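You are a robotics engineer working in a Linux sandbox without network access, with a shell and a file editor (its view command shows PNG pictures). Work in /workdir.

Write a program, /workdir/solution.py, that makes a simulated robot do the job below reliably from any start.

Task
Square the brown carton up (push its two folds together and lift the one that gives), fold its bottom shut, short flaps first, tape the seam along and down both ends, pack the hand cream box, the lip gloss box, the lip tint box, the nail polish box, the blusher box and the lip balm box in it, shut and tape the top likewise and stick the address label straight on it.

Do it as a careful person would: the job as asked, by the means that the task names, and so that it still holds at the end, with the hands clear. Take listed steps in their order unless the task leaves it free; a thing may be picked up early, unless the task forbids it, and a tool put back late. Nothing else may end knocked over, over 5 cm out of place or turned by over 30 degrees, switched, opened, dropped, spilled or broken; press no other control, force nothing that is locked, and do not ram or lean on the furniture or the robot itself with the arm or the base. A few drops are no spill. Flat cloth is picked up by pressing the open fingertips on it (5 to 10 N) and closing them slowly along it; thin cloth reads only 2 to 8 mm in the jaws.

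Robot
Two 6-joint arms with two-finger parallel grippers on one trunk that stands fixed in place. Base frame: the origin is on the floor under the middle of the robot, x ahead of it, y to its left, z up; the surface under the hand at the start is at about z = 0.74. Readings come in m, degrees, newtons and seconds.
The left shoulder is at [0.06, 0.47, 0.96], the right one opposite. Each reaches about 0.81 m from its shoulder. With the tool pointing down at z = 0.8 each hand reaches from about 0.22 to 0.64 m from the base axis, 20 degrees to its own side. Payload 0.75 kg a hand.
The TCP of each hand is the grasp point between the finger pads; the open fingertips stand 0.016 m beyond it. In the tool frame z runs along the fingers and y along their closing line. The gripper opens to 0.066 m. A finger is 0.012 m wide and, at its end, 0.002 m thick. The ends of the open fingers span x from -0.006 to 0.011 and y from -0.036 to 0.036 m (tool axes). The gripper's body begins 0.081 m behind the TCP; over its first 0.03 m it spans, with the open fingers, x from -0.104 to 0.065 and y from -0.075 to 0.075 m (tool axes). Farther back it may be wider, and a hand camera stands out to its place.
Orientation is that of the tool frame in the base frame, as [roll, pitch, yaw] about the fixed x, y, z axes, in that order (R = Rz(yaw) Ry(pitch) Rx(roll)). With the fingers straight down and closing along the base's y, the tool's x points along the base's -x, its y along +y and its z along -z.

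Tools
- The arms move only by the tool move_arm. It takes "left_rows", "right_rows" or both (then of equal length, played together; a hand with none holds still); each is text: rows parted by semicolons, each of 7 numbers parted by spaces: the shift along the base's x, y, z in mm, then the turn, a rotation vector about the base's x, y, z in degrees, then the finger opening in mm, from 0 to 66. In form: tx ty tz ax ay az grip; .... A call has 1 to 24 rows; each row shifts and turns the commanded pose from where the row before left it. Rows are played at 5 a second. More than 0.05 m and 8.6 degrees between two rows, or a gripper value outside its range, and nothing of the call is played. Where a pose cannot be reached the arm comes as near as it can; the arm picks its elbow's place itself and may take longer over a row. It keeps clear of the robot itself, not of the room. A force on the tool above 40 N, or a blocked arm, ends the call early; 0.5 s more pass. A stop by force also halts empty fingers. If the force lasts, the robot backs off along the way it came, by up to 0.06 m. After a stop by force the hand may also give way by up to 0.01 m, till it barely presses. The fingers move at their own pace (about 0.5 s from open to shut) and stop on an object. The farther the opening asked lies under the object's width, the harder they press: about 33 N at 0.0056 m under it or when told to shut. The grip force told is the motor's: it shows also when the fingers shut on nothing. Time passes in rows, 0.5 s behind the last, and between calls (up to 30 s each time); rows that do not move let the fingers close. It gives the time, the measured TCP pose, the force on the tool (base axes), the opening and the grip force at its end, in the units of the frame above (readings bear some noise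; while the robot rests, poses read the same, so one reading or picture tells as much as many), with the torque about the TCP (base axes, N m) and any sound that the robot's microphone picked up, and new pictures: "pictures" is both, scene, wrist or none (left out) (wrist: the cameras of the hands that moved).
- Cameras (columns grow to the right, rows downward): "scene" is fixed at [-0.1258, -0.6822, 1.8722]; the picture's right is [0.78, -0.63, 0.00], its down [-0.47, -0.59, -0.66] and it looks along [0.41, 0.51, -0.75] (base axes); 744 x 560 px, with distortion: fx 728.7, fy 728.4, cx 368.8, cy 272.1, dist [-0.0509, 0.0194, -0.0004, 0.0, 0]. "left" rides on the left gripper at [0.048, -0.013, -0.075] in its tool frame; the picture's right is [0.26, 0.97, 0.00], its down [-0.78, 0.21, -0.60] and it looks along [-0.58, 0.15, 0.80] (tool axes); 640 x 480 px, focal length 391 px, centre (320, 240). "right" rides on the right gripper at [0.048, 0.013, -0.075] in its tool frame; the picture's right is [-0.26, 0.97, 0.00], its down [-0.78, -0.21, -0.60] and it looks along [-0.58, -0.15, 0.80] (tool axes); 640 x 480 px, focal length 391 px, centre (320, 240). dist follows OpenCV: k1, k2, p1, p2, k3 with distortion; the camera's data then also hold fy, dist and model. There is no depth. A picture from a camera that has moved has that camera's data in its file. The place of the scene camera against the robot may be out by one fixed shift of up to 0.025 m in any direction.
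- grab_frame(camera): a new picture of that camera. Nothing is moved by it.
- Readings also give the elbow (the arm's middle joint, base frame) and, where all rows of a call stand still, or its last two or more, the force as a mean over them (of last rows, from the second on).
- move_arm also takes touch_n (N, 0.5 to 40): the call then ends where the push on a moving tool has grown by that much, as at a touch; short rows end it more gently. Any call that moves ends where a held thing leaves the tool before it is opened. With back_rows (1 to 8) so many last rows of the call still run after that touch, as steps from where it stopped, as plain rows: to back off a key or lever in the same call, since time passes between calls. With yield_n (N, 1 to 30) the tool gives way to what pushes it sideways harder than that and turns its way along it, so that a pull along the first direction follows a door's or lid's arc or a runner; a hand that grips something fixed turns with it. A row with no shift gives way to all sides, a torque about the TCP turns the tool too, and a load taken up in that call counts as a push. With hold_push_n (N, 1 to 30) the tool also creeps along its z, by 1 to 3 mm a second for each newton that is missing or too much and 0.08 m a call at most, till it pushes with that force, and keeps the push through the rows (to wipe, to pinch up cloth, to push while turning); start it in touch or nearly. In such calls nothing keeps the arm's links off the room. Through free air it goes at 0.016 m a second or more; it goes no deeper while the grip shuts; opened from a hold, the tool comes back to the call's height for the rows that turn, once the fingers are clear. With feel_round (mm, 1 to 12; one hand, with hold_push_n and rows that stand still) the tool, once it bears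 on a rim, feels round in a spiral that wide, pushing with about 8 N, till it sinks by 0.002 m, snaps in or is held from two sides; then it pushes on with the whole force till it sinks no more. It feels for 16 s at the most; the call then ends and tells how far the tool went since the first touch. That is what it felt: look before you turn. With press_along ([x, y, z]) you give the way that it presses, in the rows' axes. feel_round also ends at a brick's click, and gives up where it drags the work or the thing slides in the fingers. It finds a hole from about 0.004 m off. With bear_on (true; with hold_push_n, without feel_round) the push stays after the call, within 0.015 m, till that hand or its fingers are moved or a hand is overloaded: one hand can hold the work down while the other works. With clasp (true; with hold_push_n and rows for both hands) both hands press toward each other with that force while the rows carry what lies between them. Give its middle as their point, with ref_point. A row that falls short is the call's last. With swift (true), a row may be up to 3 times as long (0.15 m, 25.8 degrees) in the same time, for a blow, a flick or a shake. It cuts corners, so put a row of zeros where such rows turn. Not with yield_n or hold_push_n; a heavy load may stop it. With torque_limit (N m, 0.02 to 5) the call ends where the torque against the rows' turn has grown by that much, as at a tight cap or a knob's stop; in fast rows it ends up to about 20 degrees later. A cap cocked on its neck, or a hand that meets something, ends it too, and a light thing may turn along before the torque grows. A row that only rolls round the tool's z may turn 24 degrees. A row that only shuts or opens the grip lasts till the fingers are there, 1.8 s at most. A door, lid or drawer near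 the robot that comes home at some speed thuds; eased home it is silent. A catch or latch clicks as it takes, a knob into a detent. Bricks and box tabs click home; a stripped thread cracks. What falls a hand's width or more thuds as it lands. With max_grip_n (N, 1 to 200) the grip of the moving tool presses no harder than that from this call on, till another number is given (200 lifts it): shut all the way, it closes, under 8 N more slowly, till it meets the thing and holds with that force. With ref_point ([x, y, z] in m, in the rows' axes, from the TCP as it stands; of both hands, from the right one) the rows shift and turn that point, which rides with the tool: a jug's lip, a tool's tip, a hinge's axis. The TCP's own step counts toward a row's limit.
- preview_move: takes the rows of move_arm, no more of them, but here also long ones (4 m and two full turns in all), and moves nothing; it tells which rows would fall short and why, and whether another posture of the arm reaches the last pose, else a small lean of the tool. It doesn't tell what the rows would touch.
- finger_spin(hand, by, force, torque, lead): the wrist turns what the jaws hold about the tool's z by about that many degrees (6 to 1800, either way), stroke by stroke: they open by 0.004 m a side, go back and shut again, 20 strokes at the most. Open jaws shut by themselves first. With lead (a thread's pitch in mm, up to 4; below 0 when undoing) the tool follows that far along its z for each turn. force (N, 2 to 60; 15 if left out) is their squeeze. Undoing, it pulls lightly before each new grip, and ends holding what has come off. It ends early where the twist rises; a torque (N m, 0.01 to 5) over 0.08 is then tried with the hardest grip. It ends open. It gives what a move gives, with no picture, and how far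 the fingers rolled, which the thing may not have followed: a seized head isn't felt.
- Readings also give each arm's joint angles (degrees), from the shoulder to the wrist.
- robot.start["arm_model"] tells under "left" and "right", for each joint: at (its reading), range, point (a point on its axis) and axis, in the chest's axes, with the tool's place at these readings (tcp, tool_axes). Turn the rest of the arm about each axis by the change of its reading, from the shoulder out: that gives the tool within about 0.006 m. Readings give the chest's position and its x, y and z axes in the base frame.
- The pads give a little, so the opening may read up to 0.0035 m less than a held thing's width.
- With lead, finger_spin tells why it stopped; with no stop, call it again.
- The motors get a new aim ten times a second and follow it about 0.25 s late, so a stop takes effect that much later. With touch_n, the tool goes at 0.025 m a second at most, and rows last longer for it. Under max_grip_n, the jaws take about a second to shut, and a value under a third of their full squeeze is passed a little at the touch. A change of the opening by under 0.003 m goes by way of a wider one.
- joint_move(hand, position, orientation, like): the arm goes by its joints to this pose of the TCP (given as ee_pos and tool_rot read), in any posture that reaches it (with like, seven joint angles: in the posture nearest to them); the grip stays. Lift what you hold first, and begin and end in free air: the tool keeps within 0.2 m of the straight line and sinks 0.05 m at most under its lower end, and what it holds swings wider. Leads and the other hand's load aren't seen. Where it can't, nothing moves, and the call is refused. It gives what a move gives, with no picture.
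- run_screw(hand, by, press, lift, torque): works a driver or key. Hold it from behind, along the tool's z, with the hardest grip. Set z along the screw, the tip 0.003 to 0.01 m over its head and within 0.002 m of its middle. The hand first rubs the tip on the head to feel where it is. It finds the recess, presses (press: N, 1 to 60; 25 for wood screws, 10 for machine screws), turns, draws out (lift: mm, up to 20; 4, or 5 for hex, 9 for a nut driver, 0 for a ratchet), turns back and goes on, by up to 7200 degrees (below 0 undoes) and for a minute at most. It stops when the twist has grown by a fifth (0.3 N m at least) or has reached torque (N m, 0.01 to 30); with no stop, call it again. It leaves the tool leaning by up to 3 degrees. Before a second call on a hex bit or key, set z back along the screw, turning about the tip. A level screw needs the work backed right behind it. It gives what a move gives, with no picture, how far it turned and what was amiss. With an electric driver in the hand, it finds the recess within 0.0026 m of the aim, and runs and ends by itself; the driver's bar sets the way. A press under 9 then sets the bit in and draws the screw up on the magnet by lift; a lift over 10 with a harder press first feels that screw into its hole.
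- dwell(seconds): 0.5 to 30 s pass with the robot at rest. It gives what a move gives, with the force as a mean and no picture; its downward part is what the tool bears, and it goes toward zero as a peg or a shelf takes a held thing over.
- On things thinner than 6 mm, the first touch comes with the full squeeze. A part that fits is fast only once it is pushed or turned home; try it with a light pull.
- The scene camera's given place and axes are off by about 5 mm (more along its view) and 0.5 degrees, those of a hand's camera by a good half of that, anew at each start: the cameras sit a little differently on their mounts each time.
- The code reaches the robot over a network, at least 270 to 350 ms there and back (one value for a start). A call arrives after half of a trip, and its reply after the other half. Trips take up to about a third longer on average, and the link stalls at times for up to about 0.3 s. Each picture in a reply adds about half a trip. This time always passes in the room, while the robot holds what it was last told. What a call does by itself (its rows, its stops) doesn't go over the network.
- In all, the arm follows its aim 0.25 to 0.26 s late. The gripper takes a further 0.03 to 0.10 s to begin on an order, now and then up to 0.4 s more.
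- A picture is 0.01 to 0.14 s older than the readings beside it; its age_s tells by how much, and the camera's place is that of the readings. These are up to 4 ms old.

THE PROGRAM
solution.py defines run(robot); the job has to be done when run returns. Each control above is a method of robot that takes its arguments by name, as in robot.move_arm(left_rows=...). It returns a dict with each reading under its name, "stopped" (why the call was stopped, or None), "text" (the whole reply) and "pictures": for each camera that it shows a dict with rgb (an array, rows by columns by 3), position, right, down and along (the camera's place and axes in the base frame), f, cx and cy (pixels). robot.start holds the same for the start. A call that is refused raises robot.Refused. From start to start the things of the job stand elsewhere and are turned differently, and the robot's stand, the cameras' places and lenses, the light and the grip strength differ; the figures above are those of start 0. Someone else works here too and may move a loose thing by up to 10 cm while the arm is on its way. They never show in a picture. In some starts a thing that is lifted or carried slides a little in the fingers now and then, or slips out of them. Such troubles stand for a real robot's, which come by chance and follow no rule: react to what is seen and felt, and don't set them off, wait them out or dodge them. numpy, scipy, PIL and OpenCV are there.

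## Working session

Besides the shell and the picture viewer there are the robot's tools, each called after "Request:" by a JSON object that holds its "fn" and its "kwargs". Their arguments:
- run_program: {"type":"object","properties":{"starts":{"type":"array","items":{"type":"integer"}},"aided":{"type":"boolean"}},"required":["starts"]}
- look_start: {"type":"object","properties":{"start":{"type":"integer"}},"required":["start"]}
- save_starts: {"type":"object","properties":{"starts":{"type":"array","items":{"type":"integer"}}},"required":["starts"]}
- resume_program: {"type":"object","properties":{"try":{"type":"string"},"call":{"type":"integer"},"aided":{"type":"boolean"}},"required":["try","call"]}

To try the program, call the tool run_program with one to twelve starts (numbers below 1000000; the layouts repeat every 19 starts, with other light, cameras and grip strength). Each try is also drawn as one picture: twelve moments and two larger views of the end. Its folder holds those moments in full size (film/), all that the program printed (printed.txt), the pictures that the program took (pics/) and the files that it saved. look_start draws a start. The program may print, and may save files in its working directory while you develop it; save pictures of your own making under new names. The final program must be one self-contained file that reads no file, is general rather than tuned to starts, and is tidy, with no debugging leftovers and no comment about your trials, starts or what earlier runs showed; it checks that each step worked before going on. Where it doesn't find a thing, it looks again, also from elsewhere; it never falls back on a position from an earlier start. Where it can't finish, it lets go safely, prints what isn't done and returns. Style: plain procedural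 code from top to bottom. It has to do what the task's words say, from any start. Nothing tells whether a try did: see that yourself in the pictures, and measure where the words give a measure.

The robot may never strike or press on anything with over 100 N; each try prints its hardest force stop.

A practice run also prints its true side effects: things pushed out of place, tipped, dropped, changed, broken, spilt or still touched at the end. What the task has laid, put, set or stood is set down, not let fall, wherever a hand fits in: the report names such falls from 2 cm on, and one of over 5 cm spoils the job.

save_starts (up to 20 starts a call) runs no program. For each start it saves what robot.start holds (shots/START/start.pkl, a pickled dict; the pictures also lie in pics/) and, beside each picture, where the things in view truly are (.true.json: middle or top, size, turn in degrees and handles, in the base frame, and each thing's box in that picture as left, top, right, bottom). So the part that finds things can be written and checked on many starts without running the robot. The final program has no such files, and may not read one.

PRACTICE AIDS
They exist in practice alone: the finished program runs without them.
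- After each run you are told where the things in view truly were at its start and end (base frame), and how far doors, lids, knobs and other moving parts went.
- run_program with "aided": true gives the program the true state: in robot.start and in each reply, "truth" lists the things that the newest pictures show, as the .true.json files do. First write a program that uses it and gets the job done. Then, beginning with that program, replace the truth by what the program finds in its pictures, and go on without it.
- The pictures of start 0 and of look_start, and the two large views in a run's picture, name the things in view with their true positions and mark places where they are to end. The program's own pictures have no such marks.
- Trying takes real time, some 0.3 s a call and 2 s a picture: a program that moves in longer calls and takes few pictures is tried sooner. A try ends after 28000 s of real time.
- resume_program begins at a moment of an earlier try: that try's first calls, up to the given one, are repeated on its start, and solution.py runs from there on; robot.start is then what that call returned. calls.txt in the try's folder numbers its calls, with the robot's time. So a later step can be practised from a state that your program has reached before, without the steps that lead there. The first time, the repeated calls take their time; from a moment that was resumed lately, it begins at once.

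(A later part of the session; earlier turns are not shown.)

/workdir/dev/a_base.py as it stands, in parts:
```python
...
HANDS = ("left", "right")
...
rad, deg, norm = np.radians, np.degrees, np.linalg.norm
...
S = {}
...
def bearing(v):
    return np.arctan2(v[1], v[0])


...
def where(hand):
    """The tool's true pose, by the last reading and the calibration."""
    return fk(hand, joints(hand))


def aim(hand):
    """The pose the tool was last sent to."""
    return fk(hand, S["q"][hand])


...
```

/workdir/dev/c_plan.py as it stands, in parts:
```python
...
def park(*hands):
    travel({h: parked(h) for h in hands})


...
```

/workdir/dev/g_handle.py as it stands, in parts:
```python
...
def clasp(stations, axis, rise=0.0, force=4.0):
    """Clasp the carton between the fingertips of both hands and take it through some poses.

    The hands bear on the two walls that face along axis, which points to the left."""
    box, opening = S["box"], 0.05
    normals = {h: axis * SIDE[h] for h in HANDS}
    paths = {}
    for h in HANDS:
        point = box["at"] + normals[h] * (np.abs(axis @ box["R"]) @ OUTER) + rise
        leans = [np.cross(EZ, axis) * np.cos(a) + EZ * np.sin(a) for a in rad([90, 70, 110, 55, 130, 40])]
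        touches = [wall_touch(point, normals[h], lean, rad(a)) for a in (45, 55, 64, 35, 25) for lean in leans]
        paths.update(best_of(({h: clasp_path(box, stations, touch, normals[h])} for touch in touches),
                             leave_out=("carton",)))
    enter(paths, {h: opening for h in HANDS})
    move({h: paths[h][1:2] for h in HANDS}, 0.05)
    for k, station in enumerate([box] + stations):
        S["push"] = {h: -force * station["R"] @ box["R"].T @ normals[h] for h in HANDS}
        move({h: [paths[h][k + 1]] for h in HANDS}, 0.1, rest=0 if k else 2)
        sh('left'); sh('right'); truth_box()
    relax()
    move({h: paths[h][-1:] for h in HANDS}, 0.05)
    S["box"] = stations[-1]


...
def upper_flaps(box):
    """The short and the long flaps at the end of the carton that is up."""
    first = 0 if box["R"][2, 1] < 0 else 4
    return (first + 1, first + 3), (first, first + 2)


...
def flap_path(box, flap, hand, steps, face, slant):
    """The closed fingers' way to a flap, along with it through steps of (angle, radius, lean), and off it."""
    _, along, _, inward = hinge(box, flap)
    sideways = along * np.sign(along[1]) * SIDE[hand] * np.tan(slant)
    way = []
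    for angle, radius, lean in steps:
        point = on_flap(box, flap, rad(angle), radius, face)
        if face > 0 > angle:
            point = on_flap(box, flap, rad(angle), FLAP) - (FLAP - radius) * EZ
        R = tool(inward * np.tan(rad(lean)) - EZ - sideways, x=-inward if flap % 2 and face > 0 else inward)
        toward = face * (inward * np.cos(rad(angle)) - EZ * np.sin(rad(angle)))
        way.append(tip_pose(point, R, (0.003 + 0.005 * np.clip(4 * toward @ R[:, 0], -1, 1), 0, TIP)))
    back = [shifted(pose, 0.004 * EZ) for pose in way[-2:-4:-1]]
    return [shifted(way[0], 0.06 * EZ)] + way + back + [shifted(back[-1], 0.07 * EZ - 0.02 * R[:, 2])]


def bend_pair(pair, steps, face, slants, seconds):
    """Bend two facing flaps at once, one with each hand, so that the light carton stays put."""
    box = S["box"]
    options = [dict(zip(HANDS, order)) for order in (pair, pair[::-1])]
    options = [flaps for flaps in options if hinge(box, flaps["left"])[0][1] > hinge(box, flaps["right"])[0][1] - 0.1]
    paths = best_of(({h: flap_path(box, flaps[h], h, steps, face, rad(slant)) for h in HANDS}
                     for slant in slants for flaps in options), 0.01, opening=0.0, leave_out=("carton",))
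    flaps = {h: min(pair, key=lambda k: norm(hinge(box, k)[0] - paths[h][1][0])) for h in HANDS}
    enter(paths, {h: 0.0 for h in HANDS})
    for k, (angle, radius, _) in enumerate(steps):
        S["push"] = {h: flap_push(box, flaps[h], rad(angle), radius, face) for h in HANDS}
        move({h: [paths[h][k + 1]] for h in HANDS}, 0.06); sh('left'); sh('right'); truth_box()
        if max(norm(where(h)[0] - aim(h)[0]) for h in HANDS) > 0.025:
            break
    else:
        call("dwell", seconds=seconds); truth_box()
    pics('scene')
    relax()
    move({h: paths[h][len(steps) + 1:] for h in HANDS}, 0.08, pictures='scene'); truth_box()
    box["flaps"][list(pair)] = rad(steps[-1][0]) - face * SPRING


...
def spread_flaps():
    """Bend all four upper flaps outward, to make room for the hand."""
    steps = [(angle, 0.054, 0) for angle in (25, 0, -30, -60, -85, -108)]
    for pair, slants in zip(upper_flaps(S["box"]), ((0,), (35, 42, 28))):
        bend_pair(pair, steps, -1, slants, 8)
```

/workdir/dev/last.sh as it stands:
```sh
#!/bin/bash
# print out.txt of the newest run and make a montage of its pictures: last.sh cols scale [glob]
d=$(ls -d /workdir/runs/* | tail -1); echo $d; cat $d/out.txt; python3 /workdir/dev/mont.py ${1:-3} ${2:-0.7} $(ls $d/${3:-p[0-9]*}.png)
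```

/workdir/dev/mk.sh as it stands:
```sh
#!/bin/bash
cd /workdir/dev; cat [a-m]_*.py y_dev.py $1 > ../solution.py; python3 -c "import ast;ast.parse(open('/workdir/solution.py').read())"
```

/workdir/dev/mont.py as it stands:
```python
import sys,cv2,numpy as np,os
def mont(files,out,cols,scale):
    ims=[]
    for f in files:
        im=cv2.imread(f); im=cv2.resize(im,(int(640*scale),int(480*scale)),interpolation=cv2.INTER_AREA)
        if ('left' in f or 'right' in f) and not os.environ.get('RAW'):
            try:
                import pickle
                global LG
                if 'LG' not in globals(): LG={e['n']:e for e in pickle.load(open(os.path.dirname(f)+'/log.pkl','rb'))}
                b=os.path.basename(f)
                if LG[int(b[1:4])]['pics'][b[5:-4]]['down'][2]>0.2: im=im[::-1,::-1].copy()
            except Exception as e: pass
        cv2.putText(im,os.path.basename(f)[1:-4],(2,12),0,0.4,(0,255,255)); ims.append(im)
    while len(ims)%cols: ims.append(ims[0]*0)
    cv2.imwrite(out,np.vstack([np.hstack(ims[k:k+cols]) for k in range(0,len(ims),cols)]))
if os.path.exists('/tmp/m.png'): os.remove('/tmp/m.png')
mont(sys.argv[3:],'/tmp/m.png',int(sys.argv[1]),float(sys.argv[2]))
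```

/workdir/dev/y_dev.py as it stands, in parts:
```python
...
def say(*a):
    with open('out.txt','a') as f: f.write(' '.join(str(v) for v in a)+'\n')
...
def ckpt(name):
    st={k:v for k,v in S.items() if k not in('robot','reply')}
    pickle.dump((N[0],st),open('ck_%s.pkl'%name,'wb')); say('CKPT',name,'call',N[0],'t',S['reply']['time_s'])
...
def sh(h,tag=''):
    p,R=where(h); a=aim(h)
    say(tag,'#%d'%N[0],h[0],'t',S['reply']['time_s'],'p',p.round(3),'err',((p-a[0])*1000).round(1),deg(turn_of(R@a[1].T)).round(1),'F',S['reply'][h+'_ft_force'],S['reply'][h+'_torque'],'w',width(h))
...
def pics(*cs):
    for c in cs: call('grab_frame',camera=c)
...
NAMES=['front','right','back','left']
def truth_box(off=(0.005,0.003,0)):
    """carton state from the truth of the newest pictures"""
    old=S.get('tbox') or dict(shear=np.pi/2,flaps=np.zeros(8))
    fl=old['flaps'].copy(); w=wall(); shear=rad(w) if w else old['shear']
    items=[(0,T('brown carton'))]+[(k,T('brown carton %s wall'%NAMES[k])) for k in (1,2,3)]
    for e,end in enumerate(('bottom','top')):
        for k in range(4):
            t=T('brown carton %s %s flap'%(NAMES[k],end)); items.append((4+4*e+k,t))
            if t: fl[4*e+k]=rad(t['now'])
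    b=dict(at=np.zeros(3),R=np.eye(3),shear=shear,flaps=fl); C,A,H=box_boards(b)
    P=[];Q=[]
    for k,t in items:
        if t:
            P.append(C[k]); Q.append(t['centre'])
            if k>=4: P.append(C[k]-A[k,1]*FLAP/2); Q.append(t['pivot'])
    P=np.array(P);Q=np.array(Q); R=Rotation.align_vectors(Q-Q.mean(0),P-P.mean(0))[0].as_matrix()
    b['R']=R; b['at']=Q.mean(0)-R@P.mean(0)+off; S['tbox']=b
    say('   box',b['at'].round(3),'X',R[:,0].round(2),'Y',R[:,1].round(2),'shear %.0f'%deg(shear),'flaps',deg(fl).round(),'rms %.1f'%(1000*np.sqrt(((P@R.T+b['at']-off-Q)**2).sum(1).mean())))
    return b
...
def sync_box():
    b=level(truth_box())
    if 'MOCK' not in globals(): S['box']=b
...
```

```bash
cd /workdir/dev; ./last.sh 4 0.55 | cut -c1-190
```

```text
/workdir/runs/042_start11
   box [0.403 0.038 0.859] X [ 0.03 -1.    0.  ] Y [-0. -0. -1.] shear 87 flaps [90. 91. 90. 90.  1.  0.  0. -0.] rms 0.6
 #216 l t 523.5 p [0.366 0.157 0.865] err [1.5 2.2 0.9] [-0.  -0.3  0.4] F [-4.8, 9.5, 5.3] [-0.05, 0.05, -0.38] w 0.0497
 #216 r t 523.5 p [ 0.373 -0.083  0.869] err [ 4.9 -3.7  1.2] [ 0.2 -0.7 -0.5] F [-1.5, -9.5, 4.1] [-0.08, 0.08, 0.26] w 0.0496
   box [0.407 0.035 0.859] X [ 0.07 -1.    0.  ] Y [-0. -0. -1.] shear 87 flaps [90. 91. 90. 90. -0.  0.  0. -0.] rms 0.5
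 #217 l t 524.6 p [0.364 0.156 0.871] err [-0.3  1.4 -2.4] [0.4 0.4 0.2] F [1.9, 4.0, -8.1] [-0.21, 0.05, -0.08] w 0.0497
 #217 r t 524.6 p [ 0.371 -0.083  0.873] err [ 2.4 -4.  -4.1] [-0.3  0.2 -0.7] F [1.2, -4.6, -6.5] [0.19, 0.2, 0.07] w 0.0498
   box [0.406 0.035 0.862] X [ 0.07 -1.   -0.03] Y [-0.    0.03 -1.  ] shear 87 flaps [90. 91. 90. 90.  1.  0.  0. -0.] rms 0.6
 #218 l t 526.5 p [0.37  0.157 0.913] err [ 1.5  1.1 -0.8] [0.3 0.3 0.5] F [-8.0, 7.2, 3.3] [0.14, -0.02, 0.21] w 0.0497
 #218 r t 526.5 p [ 0.375 -0.082  0.918] err [ 2.4 -3.8 -1.4] [-0.1 -0.1 -0.6] F [-9.1, -12.2, 0.1] [0.04, -0.13, -0.31] w 0.0498
   box [0.401 0.036 0.886] X [ 0.04 -1.   -0.06] Y [-0.47  0.03 -0.88] shear 87 flaps [90. 91. 90. 90.  1.  0.  0. -0.] rms 0.7
 #219 l t 528.5 p [0.38  0.158 0.906] err [-0.3  0.7 -0.7] [ 0.4 -0.1  0.1] F [-8.2, 8.5, 2.8] [0.17, -0.07, 0.04] w 0.0497
 #219 r t 528.5 p [ 0.387 -0.08   0.912] err [ 2.  -3.6 -0.6] [-0.4 -0.5 -0. ] F [-11.0, -12.4, -0.9] [-0.11, -0.28, -0.1] w 0.0498
   box [0.396 0.036 0.87 ] X [ 0.03 -1.   -0.04] Y [-0.85 -0.   -0.53] shear 87 flaps [90. 91. 90. 90.  1.  0.  0. -0.] rms 0.6
 #220 l t 530.4 p [0.395 0.159 0.861] err [0.  1.1 1. ] [ 0.2 -0.1 -0.2] F [-8.6, 7.4, 5.0] [0.25, -0.09, -0.05] w 0.0497
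 #220 r t 530.4 p [ 0.4   -0.079  0.864] err [ 1.2 -3.1  0.2] [-0.3 -0.5 -0. ] F [-12.7, -12.6, 3.8] [-0.22, -0.3, -0.11] w 0.0498
   box [0.389 0.038 0.822] X [-0.01 -1.   -0.05] Y [-1.    0.01 -0.03] shear 87 flaps [90. 90. 90. 90.  1.  0.  0. -0.] rms 0.6
 #221 l t 531.5 p [0.398 0.162 0.85 ] err [3.1 3.3 3.6] [-0.5 -0.7  0.3] F [-9.0, 9.4, 7.6] [-0.05, -0.06, -0.15] w 0.0501
 #221 r t 531.5 p [ 0.403 -0.079  0.855] err [ 3.4 -3.1  5.4] [ 0.1 -0.1 -0.5] F [-10.8, -11.0, 7.4] [-0.12, 0.14, 0.28] w 0.0492
   box [0.39  0.038 0.815] X [-0.01 -1.   -0.01] Y [-1.    0.01  0.  ] shear 87 flaps [90. 90. 90. 90.  1.  0.  0. -0.] rms 0.7
   box [0.389 0.038 0.814] X [-0. -1. -0.] Y [-1.  0.  0.] shear 87 flaps [90. 90. 90. 90.  1.  0.  1. -0.] rms 0.6
 #227 l t 547.4 p [0.279 0.042 0.896] err [ 0.7 -2.4  4.8] [ 1.  -1.2 -0.7] F [-2.6, 3.1, 5.7] [0.2, -0.56, 0.18] w 0.0056
   box [0.394 0.036 0.814] X [ 0.01 -1.   -0.  ] Y [-1.   -0.01 -0.  ] shear 87 flaps [90. 90. 90. 90. -8.  0.  1. -0.] rms 0.7
 #229 l t 549.1 p [0.319 0.045 0.942] err [ 0.   0.6 -3. ] [0.1 0.1 0.3] F [0.4, -2.3, -6.4] [0.03, -0.2, 0.12] w 0.0022
   box [0.394 0.04  0.827] X [ 0.02 -1.    0.  ] Y [-0.91 -0.02  0.41] shear 87 flaps [90. 90. 90. 90. -2.  0.  1. -0.] rms 0.6
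 #231 l t 551.7 p [0.385 0.047 0.962] err [-0.3  2.  -0.1] [ 0.1 -0.1  0.2] F [-5.8, 8.8, -1.2] [-0.16, -0.11, -0.11] w 0.0022
   box [0.383 0.042 0.824] X [ 0.01 -1.   -0.01] Y [-0.52 -0.01  0.85] shear 87 flaps [90. 90. 90. 90. -0.  0.  1. -0.] rms 0.6
 #233 l t 554.3 p [0.452 0.048 0.919] err [0.6 2.3 2. ] [ 0.1 -0.5 -0. ] F [-11.7, 9.4, -2.6] [0.01, -0.25, 0.02] w 0.0022
   box [0.381 0.044 0.799] X [-0.   -1.   -0.02] Y [-0.03 -0.02  1.  ] shear 87 flaps [90. 90. 90. 90. -1.  0.  1. -0.] rms 0.6
 #235 l t 555.9 p [0.454 0.046 0.907] err [2.8 0.2 8.9] [-0.9 -0.6  0.1] F [2.6, -1.6, 9.2] [0.48, 0.17, -0.13] w 0.0022
   box [0.38  0.04  0.791] X [-0.01 -1.   -0.  ] Y [ 0.01 -0.    1.  ] shear 87 flaps [90. 90. 90. 90.  0.  0.  1. -0.] rms 0.7
   box [0.38 0.04 0.79] X [-0.01 -1.    0.  ] Y [-0.  0.  1.] shear 87 flaps [90. 90. 90. 90.  0.  0.  1. -0.] rms 0.6
CKPT upright call 238 t 560.0
 #242 l t 574.9 p [0.383 0.114 0.903] err [ 1.7 -1.5  4.3] [-0.6 -0.5  0.3] F [0.5, -0.7, 3.8] [0.17, 0.14, 0.01] w 0.0001
 #242 r t 574.9 p [ 0.379 -0.036  0.901] err [ 1.  -0.2  2.6] [ 0.3 -0.2 -0.1] F [2.1, 1.0, 4.7] [-0.31, 0.14, -0.01] w 0.0
   box [0.379 0.04  0.79 ] X [-0.01 -1.    0.  ] Y [-0.  0.  1.] shear 87 flaps [90. 90. 90. 90.  0.  0.  1. -0.] rms 0.6
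 #243 l t 576.1 p [0.38  0.135 0.904] err [-0.1 -3.4 -0.6] [ 0.1 -0.2 -0. ] F [10.4, -11.5, -2.3] [0.18, 0.19, 0.04] w 0.0001
 #243 r t 576.1 p [ 0.379 -0.058  0.901] err [-0.1 -0.2 -3.5] [-0.1  0.1 -0.1] F [12.3, 17.1, 0.0] [-0.28, 0.15, -0.03] w 0.0
   box [0.379 0.037 0.79 ] X [-0.01 -1.   -0.  ] Y [-0. -0.  1.] shear 87 flaps [90. 90. 90. 90.  0. -3.  1. -3.] rms 0.6
 #244 l t 577.6 p [0.378 0.16  0.9  ] err [-1.  -5.6  1.8] [-0.2 -0.4 -0.4] F [8.4, -13.6, 0.6] [0.18, 0.09, -0.02] w 0.0001
 #244 r t 577.6 p [ 0.378 -0.083  0.897] err [-1.9  2.6 -0.4] [ 0.3 -0.4  0.5] F [7.7, 15.8, 1.2] [-0.16, 0.22, 0.0] w 0.0
   box [0.379 0.037 0.79 ] X [-0.01 -1.   -0.  ] Y [-0. -0.  1.] shear 87 flaps [ 90.  90.  90.  90.   0. -25.   1. -26.] rms 0.6
 #245 l t 579.1 p [0.376 0.179 0.881] err [-1.7 -6.2  2.1] [-0.3 -0.3 -0.6] F [8.1, -11.4, 0.5] [0.18, 0.09, -0.02] w 0.0001
 #245 r t 579.1 p [ 0.378 -0.101  0.878] err [-2.7  4.5 -0.2] [ 0.3 -0.   0.5] F [7.1, 14.0, 1.1] [-0.24, 0.14, -0.01] w 0.0
   box [0.379 0.037 0.79 ] X [-0.01 -1.   -0.  ] Y [-0. -0.  1.] shear 87 flaps [ 90.  90.  90.  90.   0. -56.   1. -56.] rms 0.5
 #246 l t 580.5 p [0.377 0.191 0.859] err [-0.5 -5.3  2.5] [-0.7 -0.7 -0.5] F [-0.5, -3.5, 6.3] [0.15, 0.15, -0.04] w 0.0001
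 #246 r t 580.5 p [ 0.379 -0.112  0.858] err [-2.2  4.5  1.7] [ 0.6 -0.4  0.4] F [2.9, 6.7, 6.0] [-0.13, 0.27, -0.07] w 0.0
   box [0.379 0.037 0.79 ] X [-0.01 -1.   -0.  ] Y [ 0. -0.  1.] shear 87 flaps [ 90.  90.  90.  90.   0. -83.   1. -83.] rms 0.5
 #247 l t 581.8 p [0.377 0.196 0.838] err [-0.2 -5.2  2.9] [-0.8 -0.6 -0.4] F [1.4, -1.8, 7.0] [0.1, 0.22, -0.02] w 0.0001
 #247 r t 581.8 p [ 0.38  -0.117  0.837] err [-1.5  3.9  1.8] [ 0.5 -0.3  0.5] F [1.0, 2.5, 7.6] [-0.08, 0.26, -0.08] w 0.0
   box [0.379 0.037 0.79 ] X [-0.01 -1.   -0.  ] Y [ 0. -0.  1.] shear 87 flaps [  90.   90.   90.   90.    0. -110.    1. -107.] rms 0.5
   box [0.379 0.037 0.79 ] X [-0.01 -1.   -0.  ] Y [ 0. -0.  1.] shear 87 flaps [  90.   90.   90.   90.    0. -112.    1. -108.] rms 0.5
   box [0.38  0.037 0.79 ] X [-0.01 -1.    0.  ] Y [-0.  0.  1.] shear 87 flaps [ 90.  90.  90.  90.   0. -66.   1. -64.] rms 0.6
 #253 l t 607.8 p [0.425 0.051 0.901] err [ 0.4 -0.9  1.5] [-0.2  0.1 -0.1] F [1.0, -0.4, 4.1] [0.14, 0.14, -0.15] w 0.0001
 #253 r t 607.8 p [0.335 0.028 0.899] err [1.1 0.3 0.1] [ 0.3 -0.2 -0.2] F [0.8, 2.5, 4.8] [-0.25, 0.13, 0.17] w 0.0
   box [0.38  0.037 0.79 ] X [-0.01 -1.    0.  ] Y [-0.  0.  1.] shear 87 flaps [ 90.  90.  90.  90.   0. -66.   1. -64.] rms 0.6
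 #254 l t 609.1 p [0.443 0.048 0.906] err [-4.9 -3.9  1.4] [-0.1  0.4 -0.4] F [-11.9, 7.8, -0.3] [-0.1, -0.13, 0.17] w 0.0001
 #254 r t 609.1 p [0.315 0.026 0.901] err [ 3.5 -1.5 -4.2] [-0.   0.1 -0.4] F [9.9, 12.9, -1.7] [-0.14, 0.29, 0.13] w 0.0
   box [0.376 0.035 0.79 ] X [-0.09 -1.   -0.  ] Y [ 0. -0.  1.] shear 87 flaps [ 90.  90.  90.  90.  -4. -66.  -4. -64.] rms 0.6
 #255 l t 610.6 p [0.472 0.049 0.9  ] err [-3.  -2.6  1.8] [-0.1  0.5 -0.4] F [-16.6, 7.8, 2.4] [-0.19, -0.07, 0.14] w 0.0001
 #255 r t 610.6 p [0.289 0.026 0.896] err [ 4.8 -2.5 -2.9] [-0.   0.1 -0.4] F [13.0, 9.8, 0.5] [-0.23, 0.07, 0.16] w 0.0
   box [0.376 0.035 0.79 ] X [-0.09 -1.    0.  ] Y [0. 0. 1.] shear 87 flaps [ 90.  90.  90.  90. -28. -66. -25. -64.] rms 0.6
 #256 l t 612.0 p [0.491 0.048 0.88 ] err [-3.8 -4.   0.8] [-0.   0.3 -0.7] F [-15.7, 7.5, 4.5] [-0.07, -0.15, 0.15] w 0.0001
 #256 r t 612.0 p [0.285 0.024 0.883] err [20.9 -4.6  4.2] [ 1.  -0.7 -1.9] F [10.3, 2.0, 7.6] [-0.18, 0.0, 0.08] w 0.0
   box [0.372 0.036 0.79 ] X [-0.11 -0.99  0.  ] Y [0. 0. 1.] shear 87 flaps [ 90.  90.  90.  90. -61. -66. -32. -64.] rms 0.6
 #257 l t 613.6 p [0.499 0.046 0.857] err [-6.9 -5.4 -0.3] [ 0.1  0.6 -0.8] F [-13.1, 6.9, 5.4] [0.06, 0.18, -0.12] w 0.0001
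 #257 r t 613.6 p [0.26  0.025 0.851] err [ 6.6 -3.4 -6.2] [-0.5  0.2 -0.4] F [4.4, 0.8, 4.4] [-0.2, 0.15, 0.16] w 0.0
   box [0.351 0.078 0.792] X [-0.44 -0.9  -0.  ] Y [ 0.03 -0.02  1.  ] shear 87 flaps [ 90.  90.  90.  90. -86. -66. -15. -64.] rms 0.7
 #258 l t 614.8 p [0.505 0.048 0.835] err [-5.8 -4.2 -0.3] [ 0.3  0.3 -0.7] F [-9.1, 5.5, 5.2] [0.19, 0.19, -0.16] w 0.0001
 #258 r t 614.8 p [0.254 0.027 0.836] err [ 5.3 -1.6  0.2] [ 0.   0.5 -1. ] F [0.1, -1.2, 12.1] [-0.39, 0.12, 0.04] w 0.0
   box [0.343 0.084 0.79 ] X [-0.43 -0.9  -0.  ] Y [-0. -0.  1.] shear 87 flaps [ 90.  90.  90.  90. -92. -69. -13. -64.] rms 0.6
   box [0.343 0.084 0.79 ] X [-0.43 -0.9  -0.  ] Y [-0. -0.  1.] shear 87 flaps [ 90.  90.  90.  90. -92. -69. -13. -64.] rms 0.6
   box [0.341 0.084 0.79 ] X [-0.42 -0.91  0.  ] Y [0. 0. 1.] shear 87 flaps [ 90.  90.  90.  90. -54. -66. -13. -64.] rms 0.5
   box [0.341 0.084 0.79 ] X [-0.42 -0.91  0.  ] Y [0. 0. 1.] shear 87 flaps [ 90.  90.  90.  90. -54. -66. -13. -64.] rms 0.5
CKPT spread call 264 t 635.1
hand cream box [-0.033 -1.    -0.014 -1.    -0.014 -1.    -0.013 -1.   ]
 #267 l t 642.7 p [0.59  0.388 0.78 ] err [1.2 0.4 0.4] [-0.  -0.2  0. ] F [-11.3, 2.3, 3.1] [-0.09, -0.15, 0.05] w 0.0362
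[271] stopped in row 7 (left hand): the force on the tool passed its limit at 40 N (the readings are from after the stop); the commanded pose is now the measured one
 #271 l t 653.4 p [0.353 0.105 0.832] err [0. 0. 0.] [0. 0. 0.] F [1.6, -2.5, 5.0] [0.62, 0.57, -0.05] w 0.0362
    hand cream box {'centre': [0.348, 0.098, 0.814], 'yaw': -114.0, 'tilt': 4, 'foot_top_z': [0.794, 0.834]}
    hand cream box {'centre': [0.344, 0.095, 0.763], 'yaw': -116.0, 'tilt': 5, 'foot_top_z': [0.743, 0.782]}
   box [0.332 0.088 0.79 ] X [-0.42 -0.91  0.  ] Y [-0.  0.  1.] shear 87 flaps [ 90.  90.  90.  90. -54. -66.   9. -63.] rms 0.4
lip gloss box [-0.02  -1.    -0.014 -1.    -0.018 -1.    -0.019 -1.   ]
 #276 l t 665.3 p [0.597 0.463 0.771] err [ 1.6 -0.4 -1. ] [-0.1 -0.1  0.1] F [-14.0, 1.3, 4.2] [-0.09, -0.1, 0.05] w 0.0248
[280] stopped in row 9 (left hand): the force on the tool passed its limit at 40 N (the readings are from after the stop); the commanded pose is now the measured one
 #280 l t 677.0 p [0.331 0.022 0.81 ] err [0. 0. 0.] [0. 0. 0.] F [5.3, -7.8, -1.0] [0.1, -0.04, 0.04] w 0.0244
    lip gloss box {'centre': [0.317, 0.014, 0.798], 'yaw': -111.0, 'tilt': 29, 'foot_top_z': [0.767, 0.828]}
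    lip gloss box {'centre': [0.315, 0.008, 0.76], 'yaw': -104.0, 'tilt': 0, 'foot_top_z': [0.747, 0.773]}
   box [0.33  0.085 0.79 ] X [-0.3  -0.95  0.  ] Y [0. 0. 1.] shear 87 flaps [ 90.  90.  90.  90. -54. -66.  25. -63.] rms 0.6
lip tint box [-0.001 -0.017 -0.002 -0.021 -0.016 -0.014 -0.014 -0.015]
 #285 l t 688.7 p [0.452 0.315 0.774] err [-1.4 -0.5  0.5] [-0.1  0.1 -0.2] F [0.7, 0.0, 5.7] [0.01, 0.21, -0.04] w 0.0264
 #289 l t 698.8 p [0.33  0.039 0.796] err [ 4.7 -4.6 13.5] [-1.2 -0.2  0.1] F [-4.6, 8.8, 17.4] [0.04, 0.46, -0.15] w 0.0267
    lip tint box {'centre': [0.319, 0.034, 0.783], 'yaw': -115.0, 'tilt': 11, 'foot_top_z': [0.766, 0.801]}
    lip tint box {'centre': [0.316, 0.035, 0.761], 'yaw': -109.0, 'tilt': 0, 'foot_top_z': [0.747, 0.775]}
   box [0.325 0.086 0.79 ] X [-0.36 -0.93  0.  ] Y [0. 0. 1.] shear 87 flaps [ 90.  90.  90.  90. -54. -66.  18. -63.] rms 0.6
nail polish box [-0.031 -1.    -0.012 -0.02  -0.014 -0.015 -0.013 -0.011]
 #295 l t 714.6 p [0.583 0.315 0.778] err [ 1.6  1.3 -0.2] [ 0.  -0.6 -0.1] F [-6.7, 2.8, 3.7] [-0.08, -0.03, 0.0] w 0.0329
 #299 l t 725.1 p [0.331 0.066 0.799] err [  3.  -10.6  15.1] [-2.1 -1.  -0.4] F [-0.7, -2.6, 17.0] [1.42, 1.29, 0.26] w 0.0333
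    nail polish box {'centre': [0.327, 0.06, 0.793], 'yaw': -115.0, 'tilt': 70, 'foot_top_z': [0.751, 0.836]}
    nail polish box {'centre': [0.333, 0.065, 0.785], 'yaw': -111.0, 'tilt': 90, 'foot_top_z': [0.743, 0.826]}
   box [0.299 0.106 0.79 ] X [-0.42 -0.91  0.  ] Y [-0.  0.  1.] shear 87 flaps [ 90.  90.  90.  90. -53. -66.  33. -63.] rms 0.5
blusher box [ 0.018 -1.     0.005 -1.    -0.009 -1.    -0.018 -0.005]
 #305 l t 742.0 p [0.454 0.391 0.769] err [-1.   0.4 -1.2] [-0.2  0.1  0.4] F [0.8, -0.3, 4.4] [0.0, 0.22, -0.06] w 0.052
[309] stopped in row 9 (left hand): the force on the tool passed its limit at 40 N (the readings are from after the stop); the commanded pose is now the measured one
 #309 l t 752.5 p [0.353 0.074 0.851] err [0. 0. 0.] [0. 0. 0.] F [-0.8, 0.4, 1.9] [-0.24, -0.19, 0.02] w 0.052
    blusher box {'centre': [0.344, 0.07, 0.843], 'yaw': -115.0, 'tilt': 13, 'foot_top_z': [0.823, 0.862]}
    blusher box {'centre': [0.253, 0.085, 0.801], 'yaw': -116.0, 'tilt': 81, 'foot_top_z': [0.766, 0.835]}
   box [0.299 0.106 0.79 ] X [-0.42 -0.91  0.  ] Y [-0.  0.  1.] shear 87 flaps [ 90.  90.  90.  90. -53. -66.  33. -63.] rms 0.5
lip balm box [-0.007 -1.    -0.003 -1.    -0.018 -1.    -1.    -1.   ]
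 #314 l t 764.2 p [0.454 0.469 0.774] err [-1.2  3.   1.6] [ 0.1 -0.3  0.1] F [-4.8, 0.7, 4.4] [-0.06, 0.26, 0.07] w 0.0244
[318] stopped in row 9 (left hand): the force on the tool passed its limit at 52 N (the readings are from after the stop); the commanded pose is now the measured one
 #318 l t 775.0 p [0.369 0.13  0.816] err [0. 0. 0.] [0. 0. 0.] F [-0.1, -1.2, 6.5] [0.25, 1.14, 0.08] w 0.0243
    lip balm box {'centre': [0.366, 0.127, 0.806], 'yaw': -116.0, 'tilt': 85, 'foot_top_z': [0.764, 0.848]}
    lip balm box {'centre': [0.367, 0.139, 0.786], 'yaw': -110.0, 'tilt': 90, 'foot_top_z': [0.747, 0.825]}
   box [0.299 0.109 0.79 ] X [-0.58 -0.82 -0.  ] Y [ 0. -0.  1.] shear 87 flaps [ 90.  90.  90.  90. -54. -66.  33. -63.] rms 0.7
   box [0.299 0.109 0.79 ] X [-0.58 -0.82  0.  ] Y [0. 0. 1.] shear 87 flaps [ 90.  90.  90.  90. -54. -66.  33. -63.] rms 0.7
CKPT packed call 321 t 781.9
[323] right hand out of reach, approached as far as the arm can: row 5 (row 5: the arm would meet the robot's body; short by 0.004 m and 0.0 degrees)
 #323 l t 789.3 p [0.401 0.263 0.831] err [0. 0. 0.] [0. 0. 0.] F [1.5, 0.2, 4.1] [0.02, 0.24, -0.17] w 0.0
 #323 r t 789.3 p [ 0.196 -0.044  0.836] err [0. 0. 0.] [0. 0. 0.] F [-0.1, 1.9, 4.7] [-0.19, -0.05, -0.24] w 0.0
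   box [0.299 0.109 0.79 ] X [-0.58 -0.82  0.  ] Y [0. 0. 1.] shear 87 flaps [ 90.  90.  90.  90. -54. -66.  33. -63.] rms 0.7
 #324 l t 790.8 p [0.4   0.253 0.865] err [ 2.9 -1.2  0.2] [-0.2 -0.3  0.4] F [1.3, 0.0, -5.6] [-0.05, -0.19, 0.12] w 0.0
 #324 r t 790.8 p [ 0.2   -0.035  0.864] err [-0.8  1.2 -1.8] [ 0.2 -0.1  0.4] F [0.4, 0.0, -7.0] [0.23, 0.07, 0.22] w 0.0
   box [0.299 0.109 0.79 ] X [-0.58 -0.82 -0.  ] Y [-0.  0.  1.] shear 87 flaps [ 90.  90.  90.  90. -54. -65.  33. -63.] rms 0.7
 #325 l t 792.7 p [0.385 0.228 0.894] err [ 1.9 -4.7  2. ] [-0.2 -0.3  0.1] F [6.8, -1.2, -4.9] [0.12, -0.24, 0.09] w 0.0
 #325 r t 792.7 p [ 0.215 -0.013  0.895] err [0.6 1.5 3.3] [ 0.7 -0.1  0.3] F [-1.0, -7.0, -3.4] [0.3, -0.1, 0.17] w 0.0
   box [0.298 0.108 0.79 ] X [-0.57 -0.82  0.  ] Y [-0.  0.  1.] shear 87 flaps [ 90.  90.  90.  90. -54. -30.  33. -30.] rms 0.7
 #326 l t 794.3 p [0.365 0.201 0.903] err [ 1.5 -1.5  0.3] [-0.2 -0.5 -0. ] F [12.6, -1.8, -2.3] [0.11, 0.18, -0.23] w 0.0
 #326 r t 794.3 p [0.234 0.017 0.903] err [0.3 0.9 0.5] [ 0.4 -0.1  0.1] F [-5.0, -14.0, 0.5] [0.25, -0.08, 0.12] w 0.0
   box [0.299 0.109 0.79 ] X [-0.58 -0.81 -0.  ] Y [-0. -0.  1.] shear 87 flaps [ 90.  90.  90.  90. -54.   1.  33.   4.] rms 0.5
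 #327 l t 795.8 p [0.373 0.204 0.899] err [19.7 17.4  0.5] [ 0.5 -1.3  3.2] F [15.9, 7.6, -1.8] [0.19, -0.04, -0.17] w 0.0
 #327 r t 795.8 p [0.23 0.03 0.89] err [-13.5  -1.5  -8.1] [-1.4  0.6  1. ] F [-12.3, -24.8, 0.5] [0.15, 0.0, 0.21] w 0.0
   box [0.302 0.117 0.79 ] X [-0.65 -0.76  0.  ] Y [-0.  0.  1.] shear 87 flaps [ 90.  90.  90.  90. -54.   2.  33.   4.] rms 0.7
[329] stopped in row 8 (left hand): the arm was blocked (hand on something outside); the commanded pose is now the measured one
   box [0.307 0.125 0.79 ] X [-0.83 -0.56  0.  ] Y [ 0. -0.  1.] shear 87 flaps [ 90.  90.  90.  90. -54.  -2.  33.   1.] rms 0.6
   box [0.307 0.125 0.79 ] X [-0.83 -0.56  0.  ] Y [ 0. -0.  1.] shear 87 flaps [ 90.  90.  90.  90. -54.  -2.  33.   1.] rms 0.6
CKPT short call 329 t 798.8
cand
  why right [0.187 0.042 0.82 ] z [ 0.58  0.4  -0.71] (array([ 89,  35, 100, -70,  38, 110]), 'gap 0.000')
  why right [0.211 0.059 0.8  ] z [ 0.58  0.4  -0.71] (array([ 86,  40,  95, -71,  36, 108]), 'gap -0.020')
  why right [0.249 0.01  0.8  ] z [ 0.42  0.57 -0.71] (array([  74,   31,  113, -118,   16,  133]), 'gap -0.020')
  why right [ 0.294 -0.029  0.8  ] z [ 0.21  0.68 -0.71] (array([  58,   29,  118,  136,   15, -148]), 'gap 0.019')
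  why right [ 0.343 -0.056  0.8  ] z [-0.03  0.71 -0.71] (array([  43,   33,  109,   83,   32, -121]), 'gap 0.035')
  why right [ 0.391 -0.07   0.8  ] z [-0.26  0.66 -0.71] (array([  35,   42,   90,   59,   53, -116]), 'gap 0.022')
  why right [ 0.435 -0.071  0.8  ] z [-0.46  0.54 -0.71] (array([  32,   56,   60,   46,   77, -115]), 'gap 0.029')
  why right [ 0.47  -0.063  0.8  ] z [-0.61  0.35 -0.71] None
  why right [ 0.47  -0.063  0.799] z [-0.61  0.35 -0.71] None
  why right [ 0.488 -0.073  0.819] z [-0.61  0.35 -0.71] None
cand
  why right [0.185 0.045 0.819] z [ 0.72  0.2  -0.66] (array([ 92,  42,  88, -61,  56,  88]), 'gap -0.002')
  why right [0.209 0.062 0.799] z [ 0.72  0.2  -0.66] (array([ 89,  47,  82, -62,  55,  87]), 'gap -0.022')
  why right [0.246 0.012 0.799] z [ 0.61  0.43 -0.66] (array([ 81,  35, 108, -91,  33,  99]), 'gap -0.022')
  why right [ 0.291 -0.028  0.799] z [ 0.44  0.6  -0.66] (array([  66,   30,  120, -152,   20,  135]), 'gap -0.010')
  why right [ 0.339 -0.056  0.799] z [ 0.21  0.72 -0.66] (array([  49,   31,  118,  127,   23, -174]), 'gap 0.035')
  why right [ 0.388 -0.071  0.799] z [-0.03  0.75 -0.66] (array([  37,   37,  104,   81,   39, -150]), 'gap 0.018')
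  why right [ 0.432 -0.073  0.799] z [-0.28  0.69 -0.66] (array([  31,   48,   80,   59,   60, -143]), 'gap 0.021')
  why right [ 0.469 -0.066  0.799] z [-0.49  0.56 -0.66] (array([  30,   67,   41,   47,   86, -138]), 'gap 0.022')
  why right [ 0.469 -0.066  0.799] z [-0.49  0.56 -0.66] (array([  30,   67,   41,   47,   86, -138]), 'gap 0.022')
  why right [ 0.486 -0.076  0.819] z [-0.49  0.56 -0.66] (array([  28,   69,   33,   47,   92, -135]), 'gap 0.037')
Traceback (most recent call last):
  File "solution.py", line 1339, in run
    main()
    ~~~~^^
  File "solution.py", line 1426, in main
    fold_short_flaps(); sync_box(); ckpt('short'); shove(vec(0.37,-0.005,0),rad(150)); sync_box(); fold_long_flaps(); sync_box()
                                                   ~~~~~^^^^^^^^^^^^^^^^^^^^^^^^^^^^^
  File "solution.py", line 981, in shove
    clasp(stations + [resting(stations[-1])], long_axis(box))
    ~~~~~^^^^^^^^^^^^^^^^^^^^^^^^^^^^^^^^^^^^^^^^^^^^^^^^^^^^
  File "solution.py", line 956, in clasp
    paths.update(best_of(({h: clasp_path(box, stations, touch, normals[h])} for touch in touches),
                 ~~~~~~~^^^^^^^^^^^^^^^^^^^^^^^^^^^^^^^^^^^^^^^^^^^^^^^^^^^^^^^^^^^^^^^^^^^^^^^^^^
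  File "solution.py", line 1391, in best_of
    try: return _best_of(candidates,enough,**o)
                ~~~~~~~~^^^^^^^^^^^^^^^^^^^^^^^
  File "solution.py", line 734, in best_of
    raise Unfinished("the hands have no room for their next move")
<run_path>.Unfinished: the hands have no room for their next move

CKPT end call 329 t 798.8
```

View /tmp/m.png

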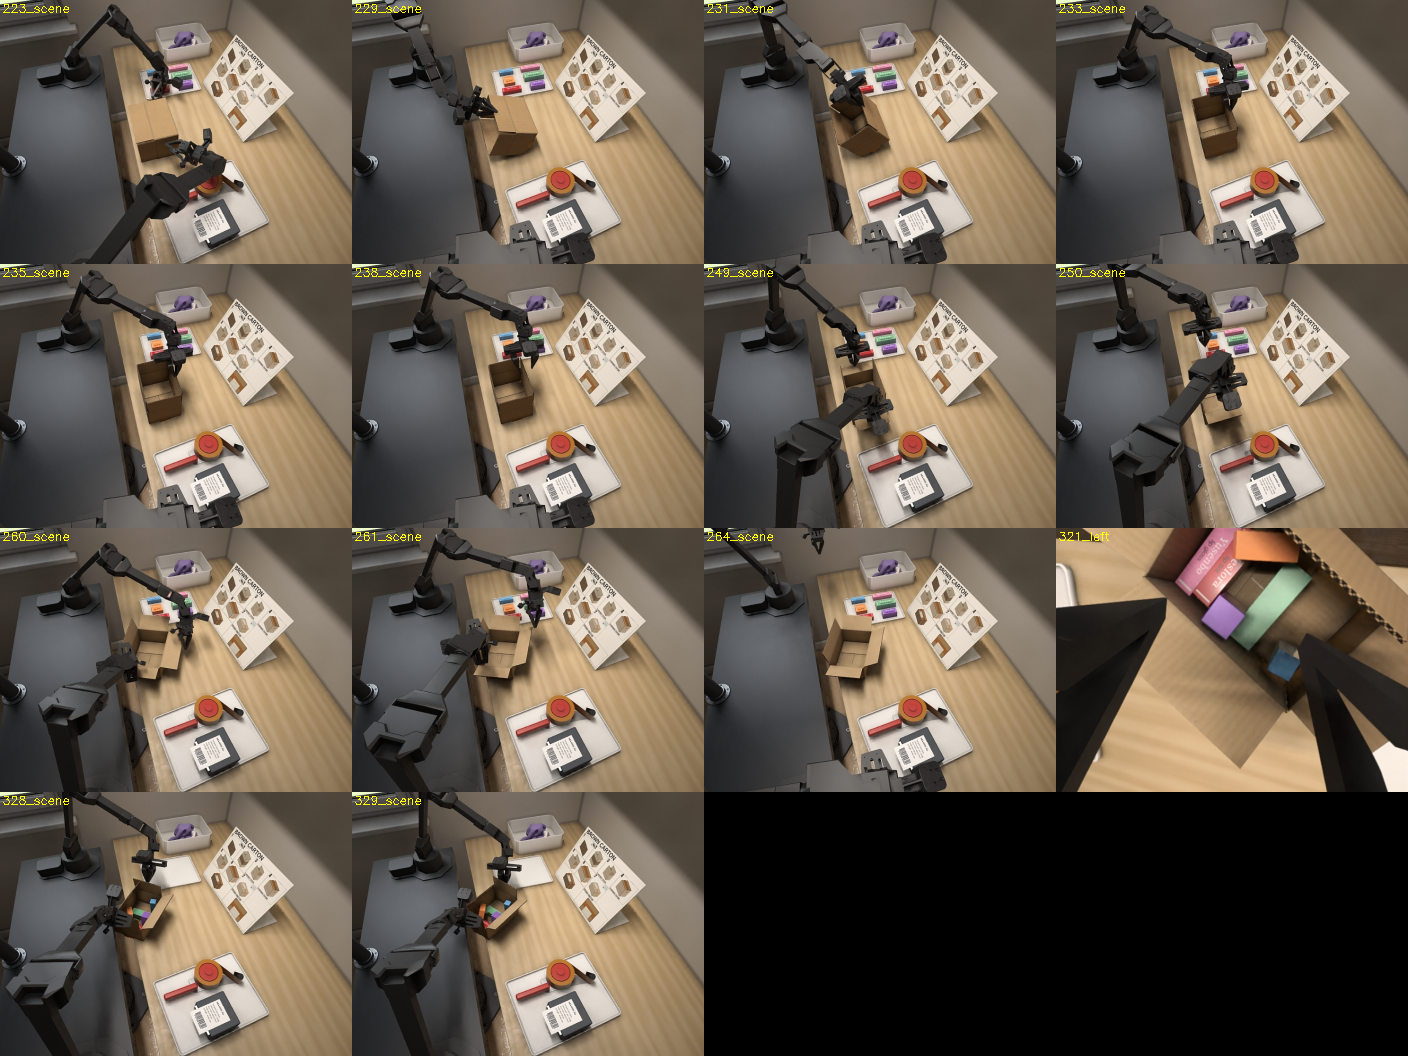

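```bash
cd /workdir/dev; python3 - <<'E'
s=open('g_handle.py').read()
s=s.replace("x=-inward if flap % 2 and face > 0 else inward)","x=-inward if (flap % 2 == 1) == (face > 0) else inward)")
s=s.replace("""    steps = [(angle, 0.054, 0) for angle in (25, 0, -30, -60, -85, -108)]
    for pair, slants in zip(upper_flaps(S["box"]), ((0,), (35, 42, 28))):
        bend_pair(pair, steps, -1, slants, 8)""","""    steps = [(angle, 0.058, 0) for angle in (20, 0, -30, -60, -90, -118)]
    for pair, slants in list(zip(upper_flaps(S["box"]), ((0,), (16, 20, 24, 28, 35))))[int(os.environ.get('K',1)):]:
        bend_pair(pair, steps, -1, slants, 8)""")
s=s.replace("""; sh('left'); sh('right'); truth_box()
        if max""","""; st()
        if max""")
s=s.replace("        sh('left'); sh('right'); truth_box()\n","        st()\n")
open('g_handle.py','w').write(s)
s=open('y_dev.py').read()
s=s.replace("def truth_box(off=(0.005,0.003,0)):","def truth_box(off=(0.005,0.003,0),tag=''):")
s=s.replace("""    say('   box',b['at'].round(3),'X',R[:,0].round(2),'Y',R[:,1].round(2),'shear %.0f'%deg(shear),'flaps',deg(fl).round(),'rms %.1f'%(1000*np.sqrt(((P@R.T+b['at']-off-Q)**2).sum(1).mean())))""",
"""    say('   #%d'%N[0],tag,'box',ints(b['at']*1000),'X%.0f/%.0f'%(deg(bearing(R[:,0])),deg(np.arcsin(R[2,0]))),'Yz%.0f'%deg(np.arcsin(np.clip(R[2,1],-1,1))),'sh%.0f'%deg(shear),ints(deg(fl)))""")
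s+='''
def ints(v): return '['+' '.join('%.0f'%x for x in v)+']'
def st(): truth_box(tag=' '.join(h[0]+ints((where(h)[0]-aim(h)[0])*1000) for h in HANDS))
'''
open('y_dev.py','w').write(s)
E
cat > x28.py <<'E'
RESUME=('042_start11',250)
def main():
    S['box']['flaps'][[5,7]]=rad(-65)
    spread_flaps(); say(aim('left')[1][:,2]); park('left','right'); pics('scene'); sync_box(); ckpt('spread')
E
./mk.sh x28.py;  WHY=1 timeout 200 python3 mock.py | grep -v '^   ' | tail -52 | cut -c1-200
```

```text
[-0.0025 -0.4695 -0.8829]
CKPT spread call 265 t 43.2
CKPT end call 265 t 43.2
```

Request:
{"fn": "resume_program", "kwargs": {"try": "042_start11", "call": 250, "aided": true}}

```text
start 11: the program ran to its end; ended at 639 s after 15 calls; force stops 0; side effects: none; picture: runs/043_start11/film.png
truly, at the start (base frame, m): brown carton middle [0.466, 0.104, 0.742], turned -91.0 degrees; hand cream box middle [0.587, 0.385, 0.762], turned -92.0 degrees; brown carton inside top [0.424, 0.105, 0.813], turned -91.0 degrees; lip gloss box middle [0.589, 0.46, 0.758], turned -92.0 degrees; lip tint box middle [0.445, 0.313, 0.759], turned -92.0 degrees; nail polish box middle [0.585, 0.31, 0.762], turned -92.0 degrees; blusher box middle [0.447, 0.388, 0.757], turned -92.0 degrees; lip balm box middle [0.449, 0.463, 0.758], turned -92.0 degrees; address label middle [0.441, -0.398, 0.82], turned -84.0 degrees; brown carton back bottom flap middle [0.379, -0.034, 0.751], turned to 0.0 degrees (shut 90.0, open 0.0); brown carton front bottom flap middle [0.382, 0.106, 0.742], turned to 0.0 degrees (shut 90.0, open 0.0); brown carton right bottom flap middle [0.382, -0.064, 0.744], turned to -0.0 degrees (shut 90.0, open 0.0); brown carton left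 bottom flap middle [0.387, 0.136, 0.748], turned to 0.0 degrees (shut 90.0, open 0.0); brown carton back wall middle [0.463, -0.036, 0.751], turned to 178.0 degrees (shut 90.0, open 0.0); brown carton right wall middle [0.462, -0.067, 0.744], turned to 2.0 degrees (shut 90.0, open 0.0); brown carton left wall middle [0.467, 0.134, 0.748], turned to 2.0 degrees (shut 90.0, open 0.0)
truly, at the end (base frame, m): brown carton middle [0.442, 0.037, 0.79], turned -92.0 degrees; hand cream box middle [0.587, 0.385, 0.762], turned -92.0 degrees; brown carton inside top [0.371, 0.04, 0.748], turned -92.0 degrees; lip gloss box middle [0.589, 0.46, 0.758], turned -92.0 degrees; lip tint box middle [0.445, 0.313, 0.759], turned -92.0 degrees; nail polish box middle [0.585, 0.31, 0.762], turned -92.0 degrees; blusher box middle [0.447, 0.388, 0.757], turned -92.0 degrees; lip balm box middle [0.449, 0.463, 0.758], turned -92.0 degrees; address label middle [0.441, -0.398, 0.82], turned -84.0 degrees; label feeder middle [0.467, -0.396, 0.782], turned -84.0 degrees; brown carton left top flap middle [0.374, 0.171, 0.85], turned to -63.8 degrees (shut 90.0, open 0.0); white goods tray middle [0.517, 0.386, 0.746], turned -92.0 degrees; white tool tray middle [0.478, -0.324, 0.746], turned -84.0 degrees; red tape gun middle [0.463, -0.255, 0.774], turned 5.0 degrees
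truly, parts that move: brown carton back bottom flap turns from 90 (shut) to 0 (open) degrees: 0 at the start, 0 to 90.2 on the way, 90 at the end; brown carton front bottom flap turns from 90 (shut) to 0 (open) degrees: 0 at the start, 0 to 90.1 on the way, 90 at the end; brown carton right bottom flap turns from 90 (shut) to 0 (open) degrees: -0 at the start, -0 to 91 on the way, 89.7 at the end; brown carton left bottom flap turns from 90 (shut) to 0 (open) degrees: 0 at the start, 0 to 90.1 on the way, 89.7 at the end; brown carton back wall turns from 90 (shut) to 0 (open) degrees: 178 at the start, 92.7 to 178 on the way, 92.7 at the end; brown carton right wall turns from 90 (shut) to 0 (open) degrees: 2 at the start, 2 to 87.3 on the way, 87.3 at the end; brown carton left wall turns from 90 (shut) to 0 (open) degrees: 2 at the start, 2 to 87.3 on the way, 87.3 at the end; brown carton left top flap turns from 90 (shut) to 0 (open) degrees: -0 at the start, -108.3 to -0 on the way, -63.8 at the end
```

```bash
cd /workdir/dev; ./last.sh 3 0.7 | cut -c1-190
```

```text
/workdir/runs/043_start11
   #254 l[1 -1 3] r[1 -1 0] box [380 37 790] X-91/0 Yz90 sh87 [90 90 90 90 0 -66 1 -64]
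   #255 l[-1 0 2] r[3 -1 -5] box [378 36 790] X-92/0 Yz90 sh87 [90 90 90 90 -2 -66 -2 -64]
   #256 l[-4 -2 2] r[9 -5 -3] box [376 36 790] X-93/0 Yz90 sh87 [90 90 90 90 -29 -66 -22 -64]
   #257 l[-5 -6 1] r[10 -4 0] box [376 36 790] X-93/-0 Yz90 sh87 [90 90 90 90 -59 -66 -54 -64]
   #258 l[-7 -7 2] r[12 -4 1] box [376 36 790] X-93/0 Yz90 sh87 [90 90 90 90 -90 -66 -89 -64]
   #259 l[-6 -7 3] r[11 -3 1] box [376 36 790] X-93/0 Yz90 sh87 [90 90 90 90 -119 -66 -125 -64]
   #260  box [376 36 790] X-93/0 Yz90 sh87 [90 90 90 90 -122 -66 -126 -64]
   #262  box [376 40 790] X-92/0 Yz90 sh87 [90 90 90 90 -73 -66 -75 -64]
[-0.0025 -0.4695 -0.8829]
   #265  box [375 41 789] X-93/-0 Yz89 sh87 [90 90 90 90 -73 -66 -75 -64]
CKPT spread call 265 t 638.4
CKPT end call 265 t 638.4
```

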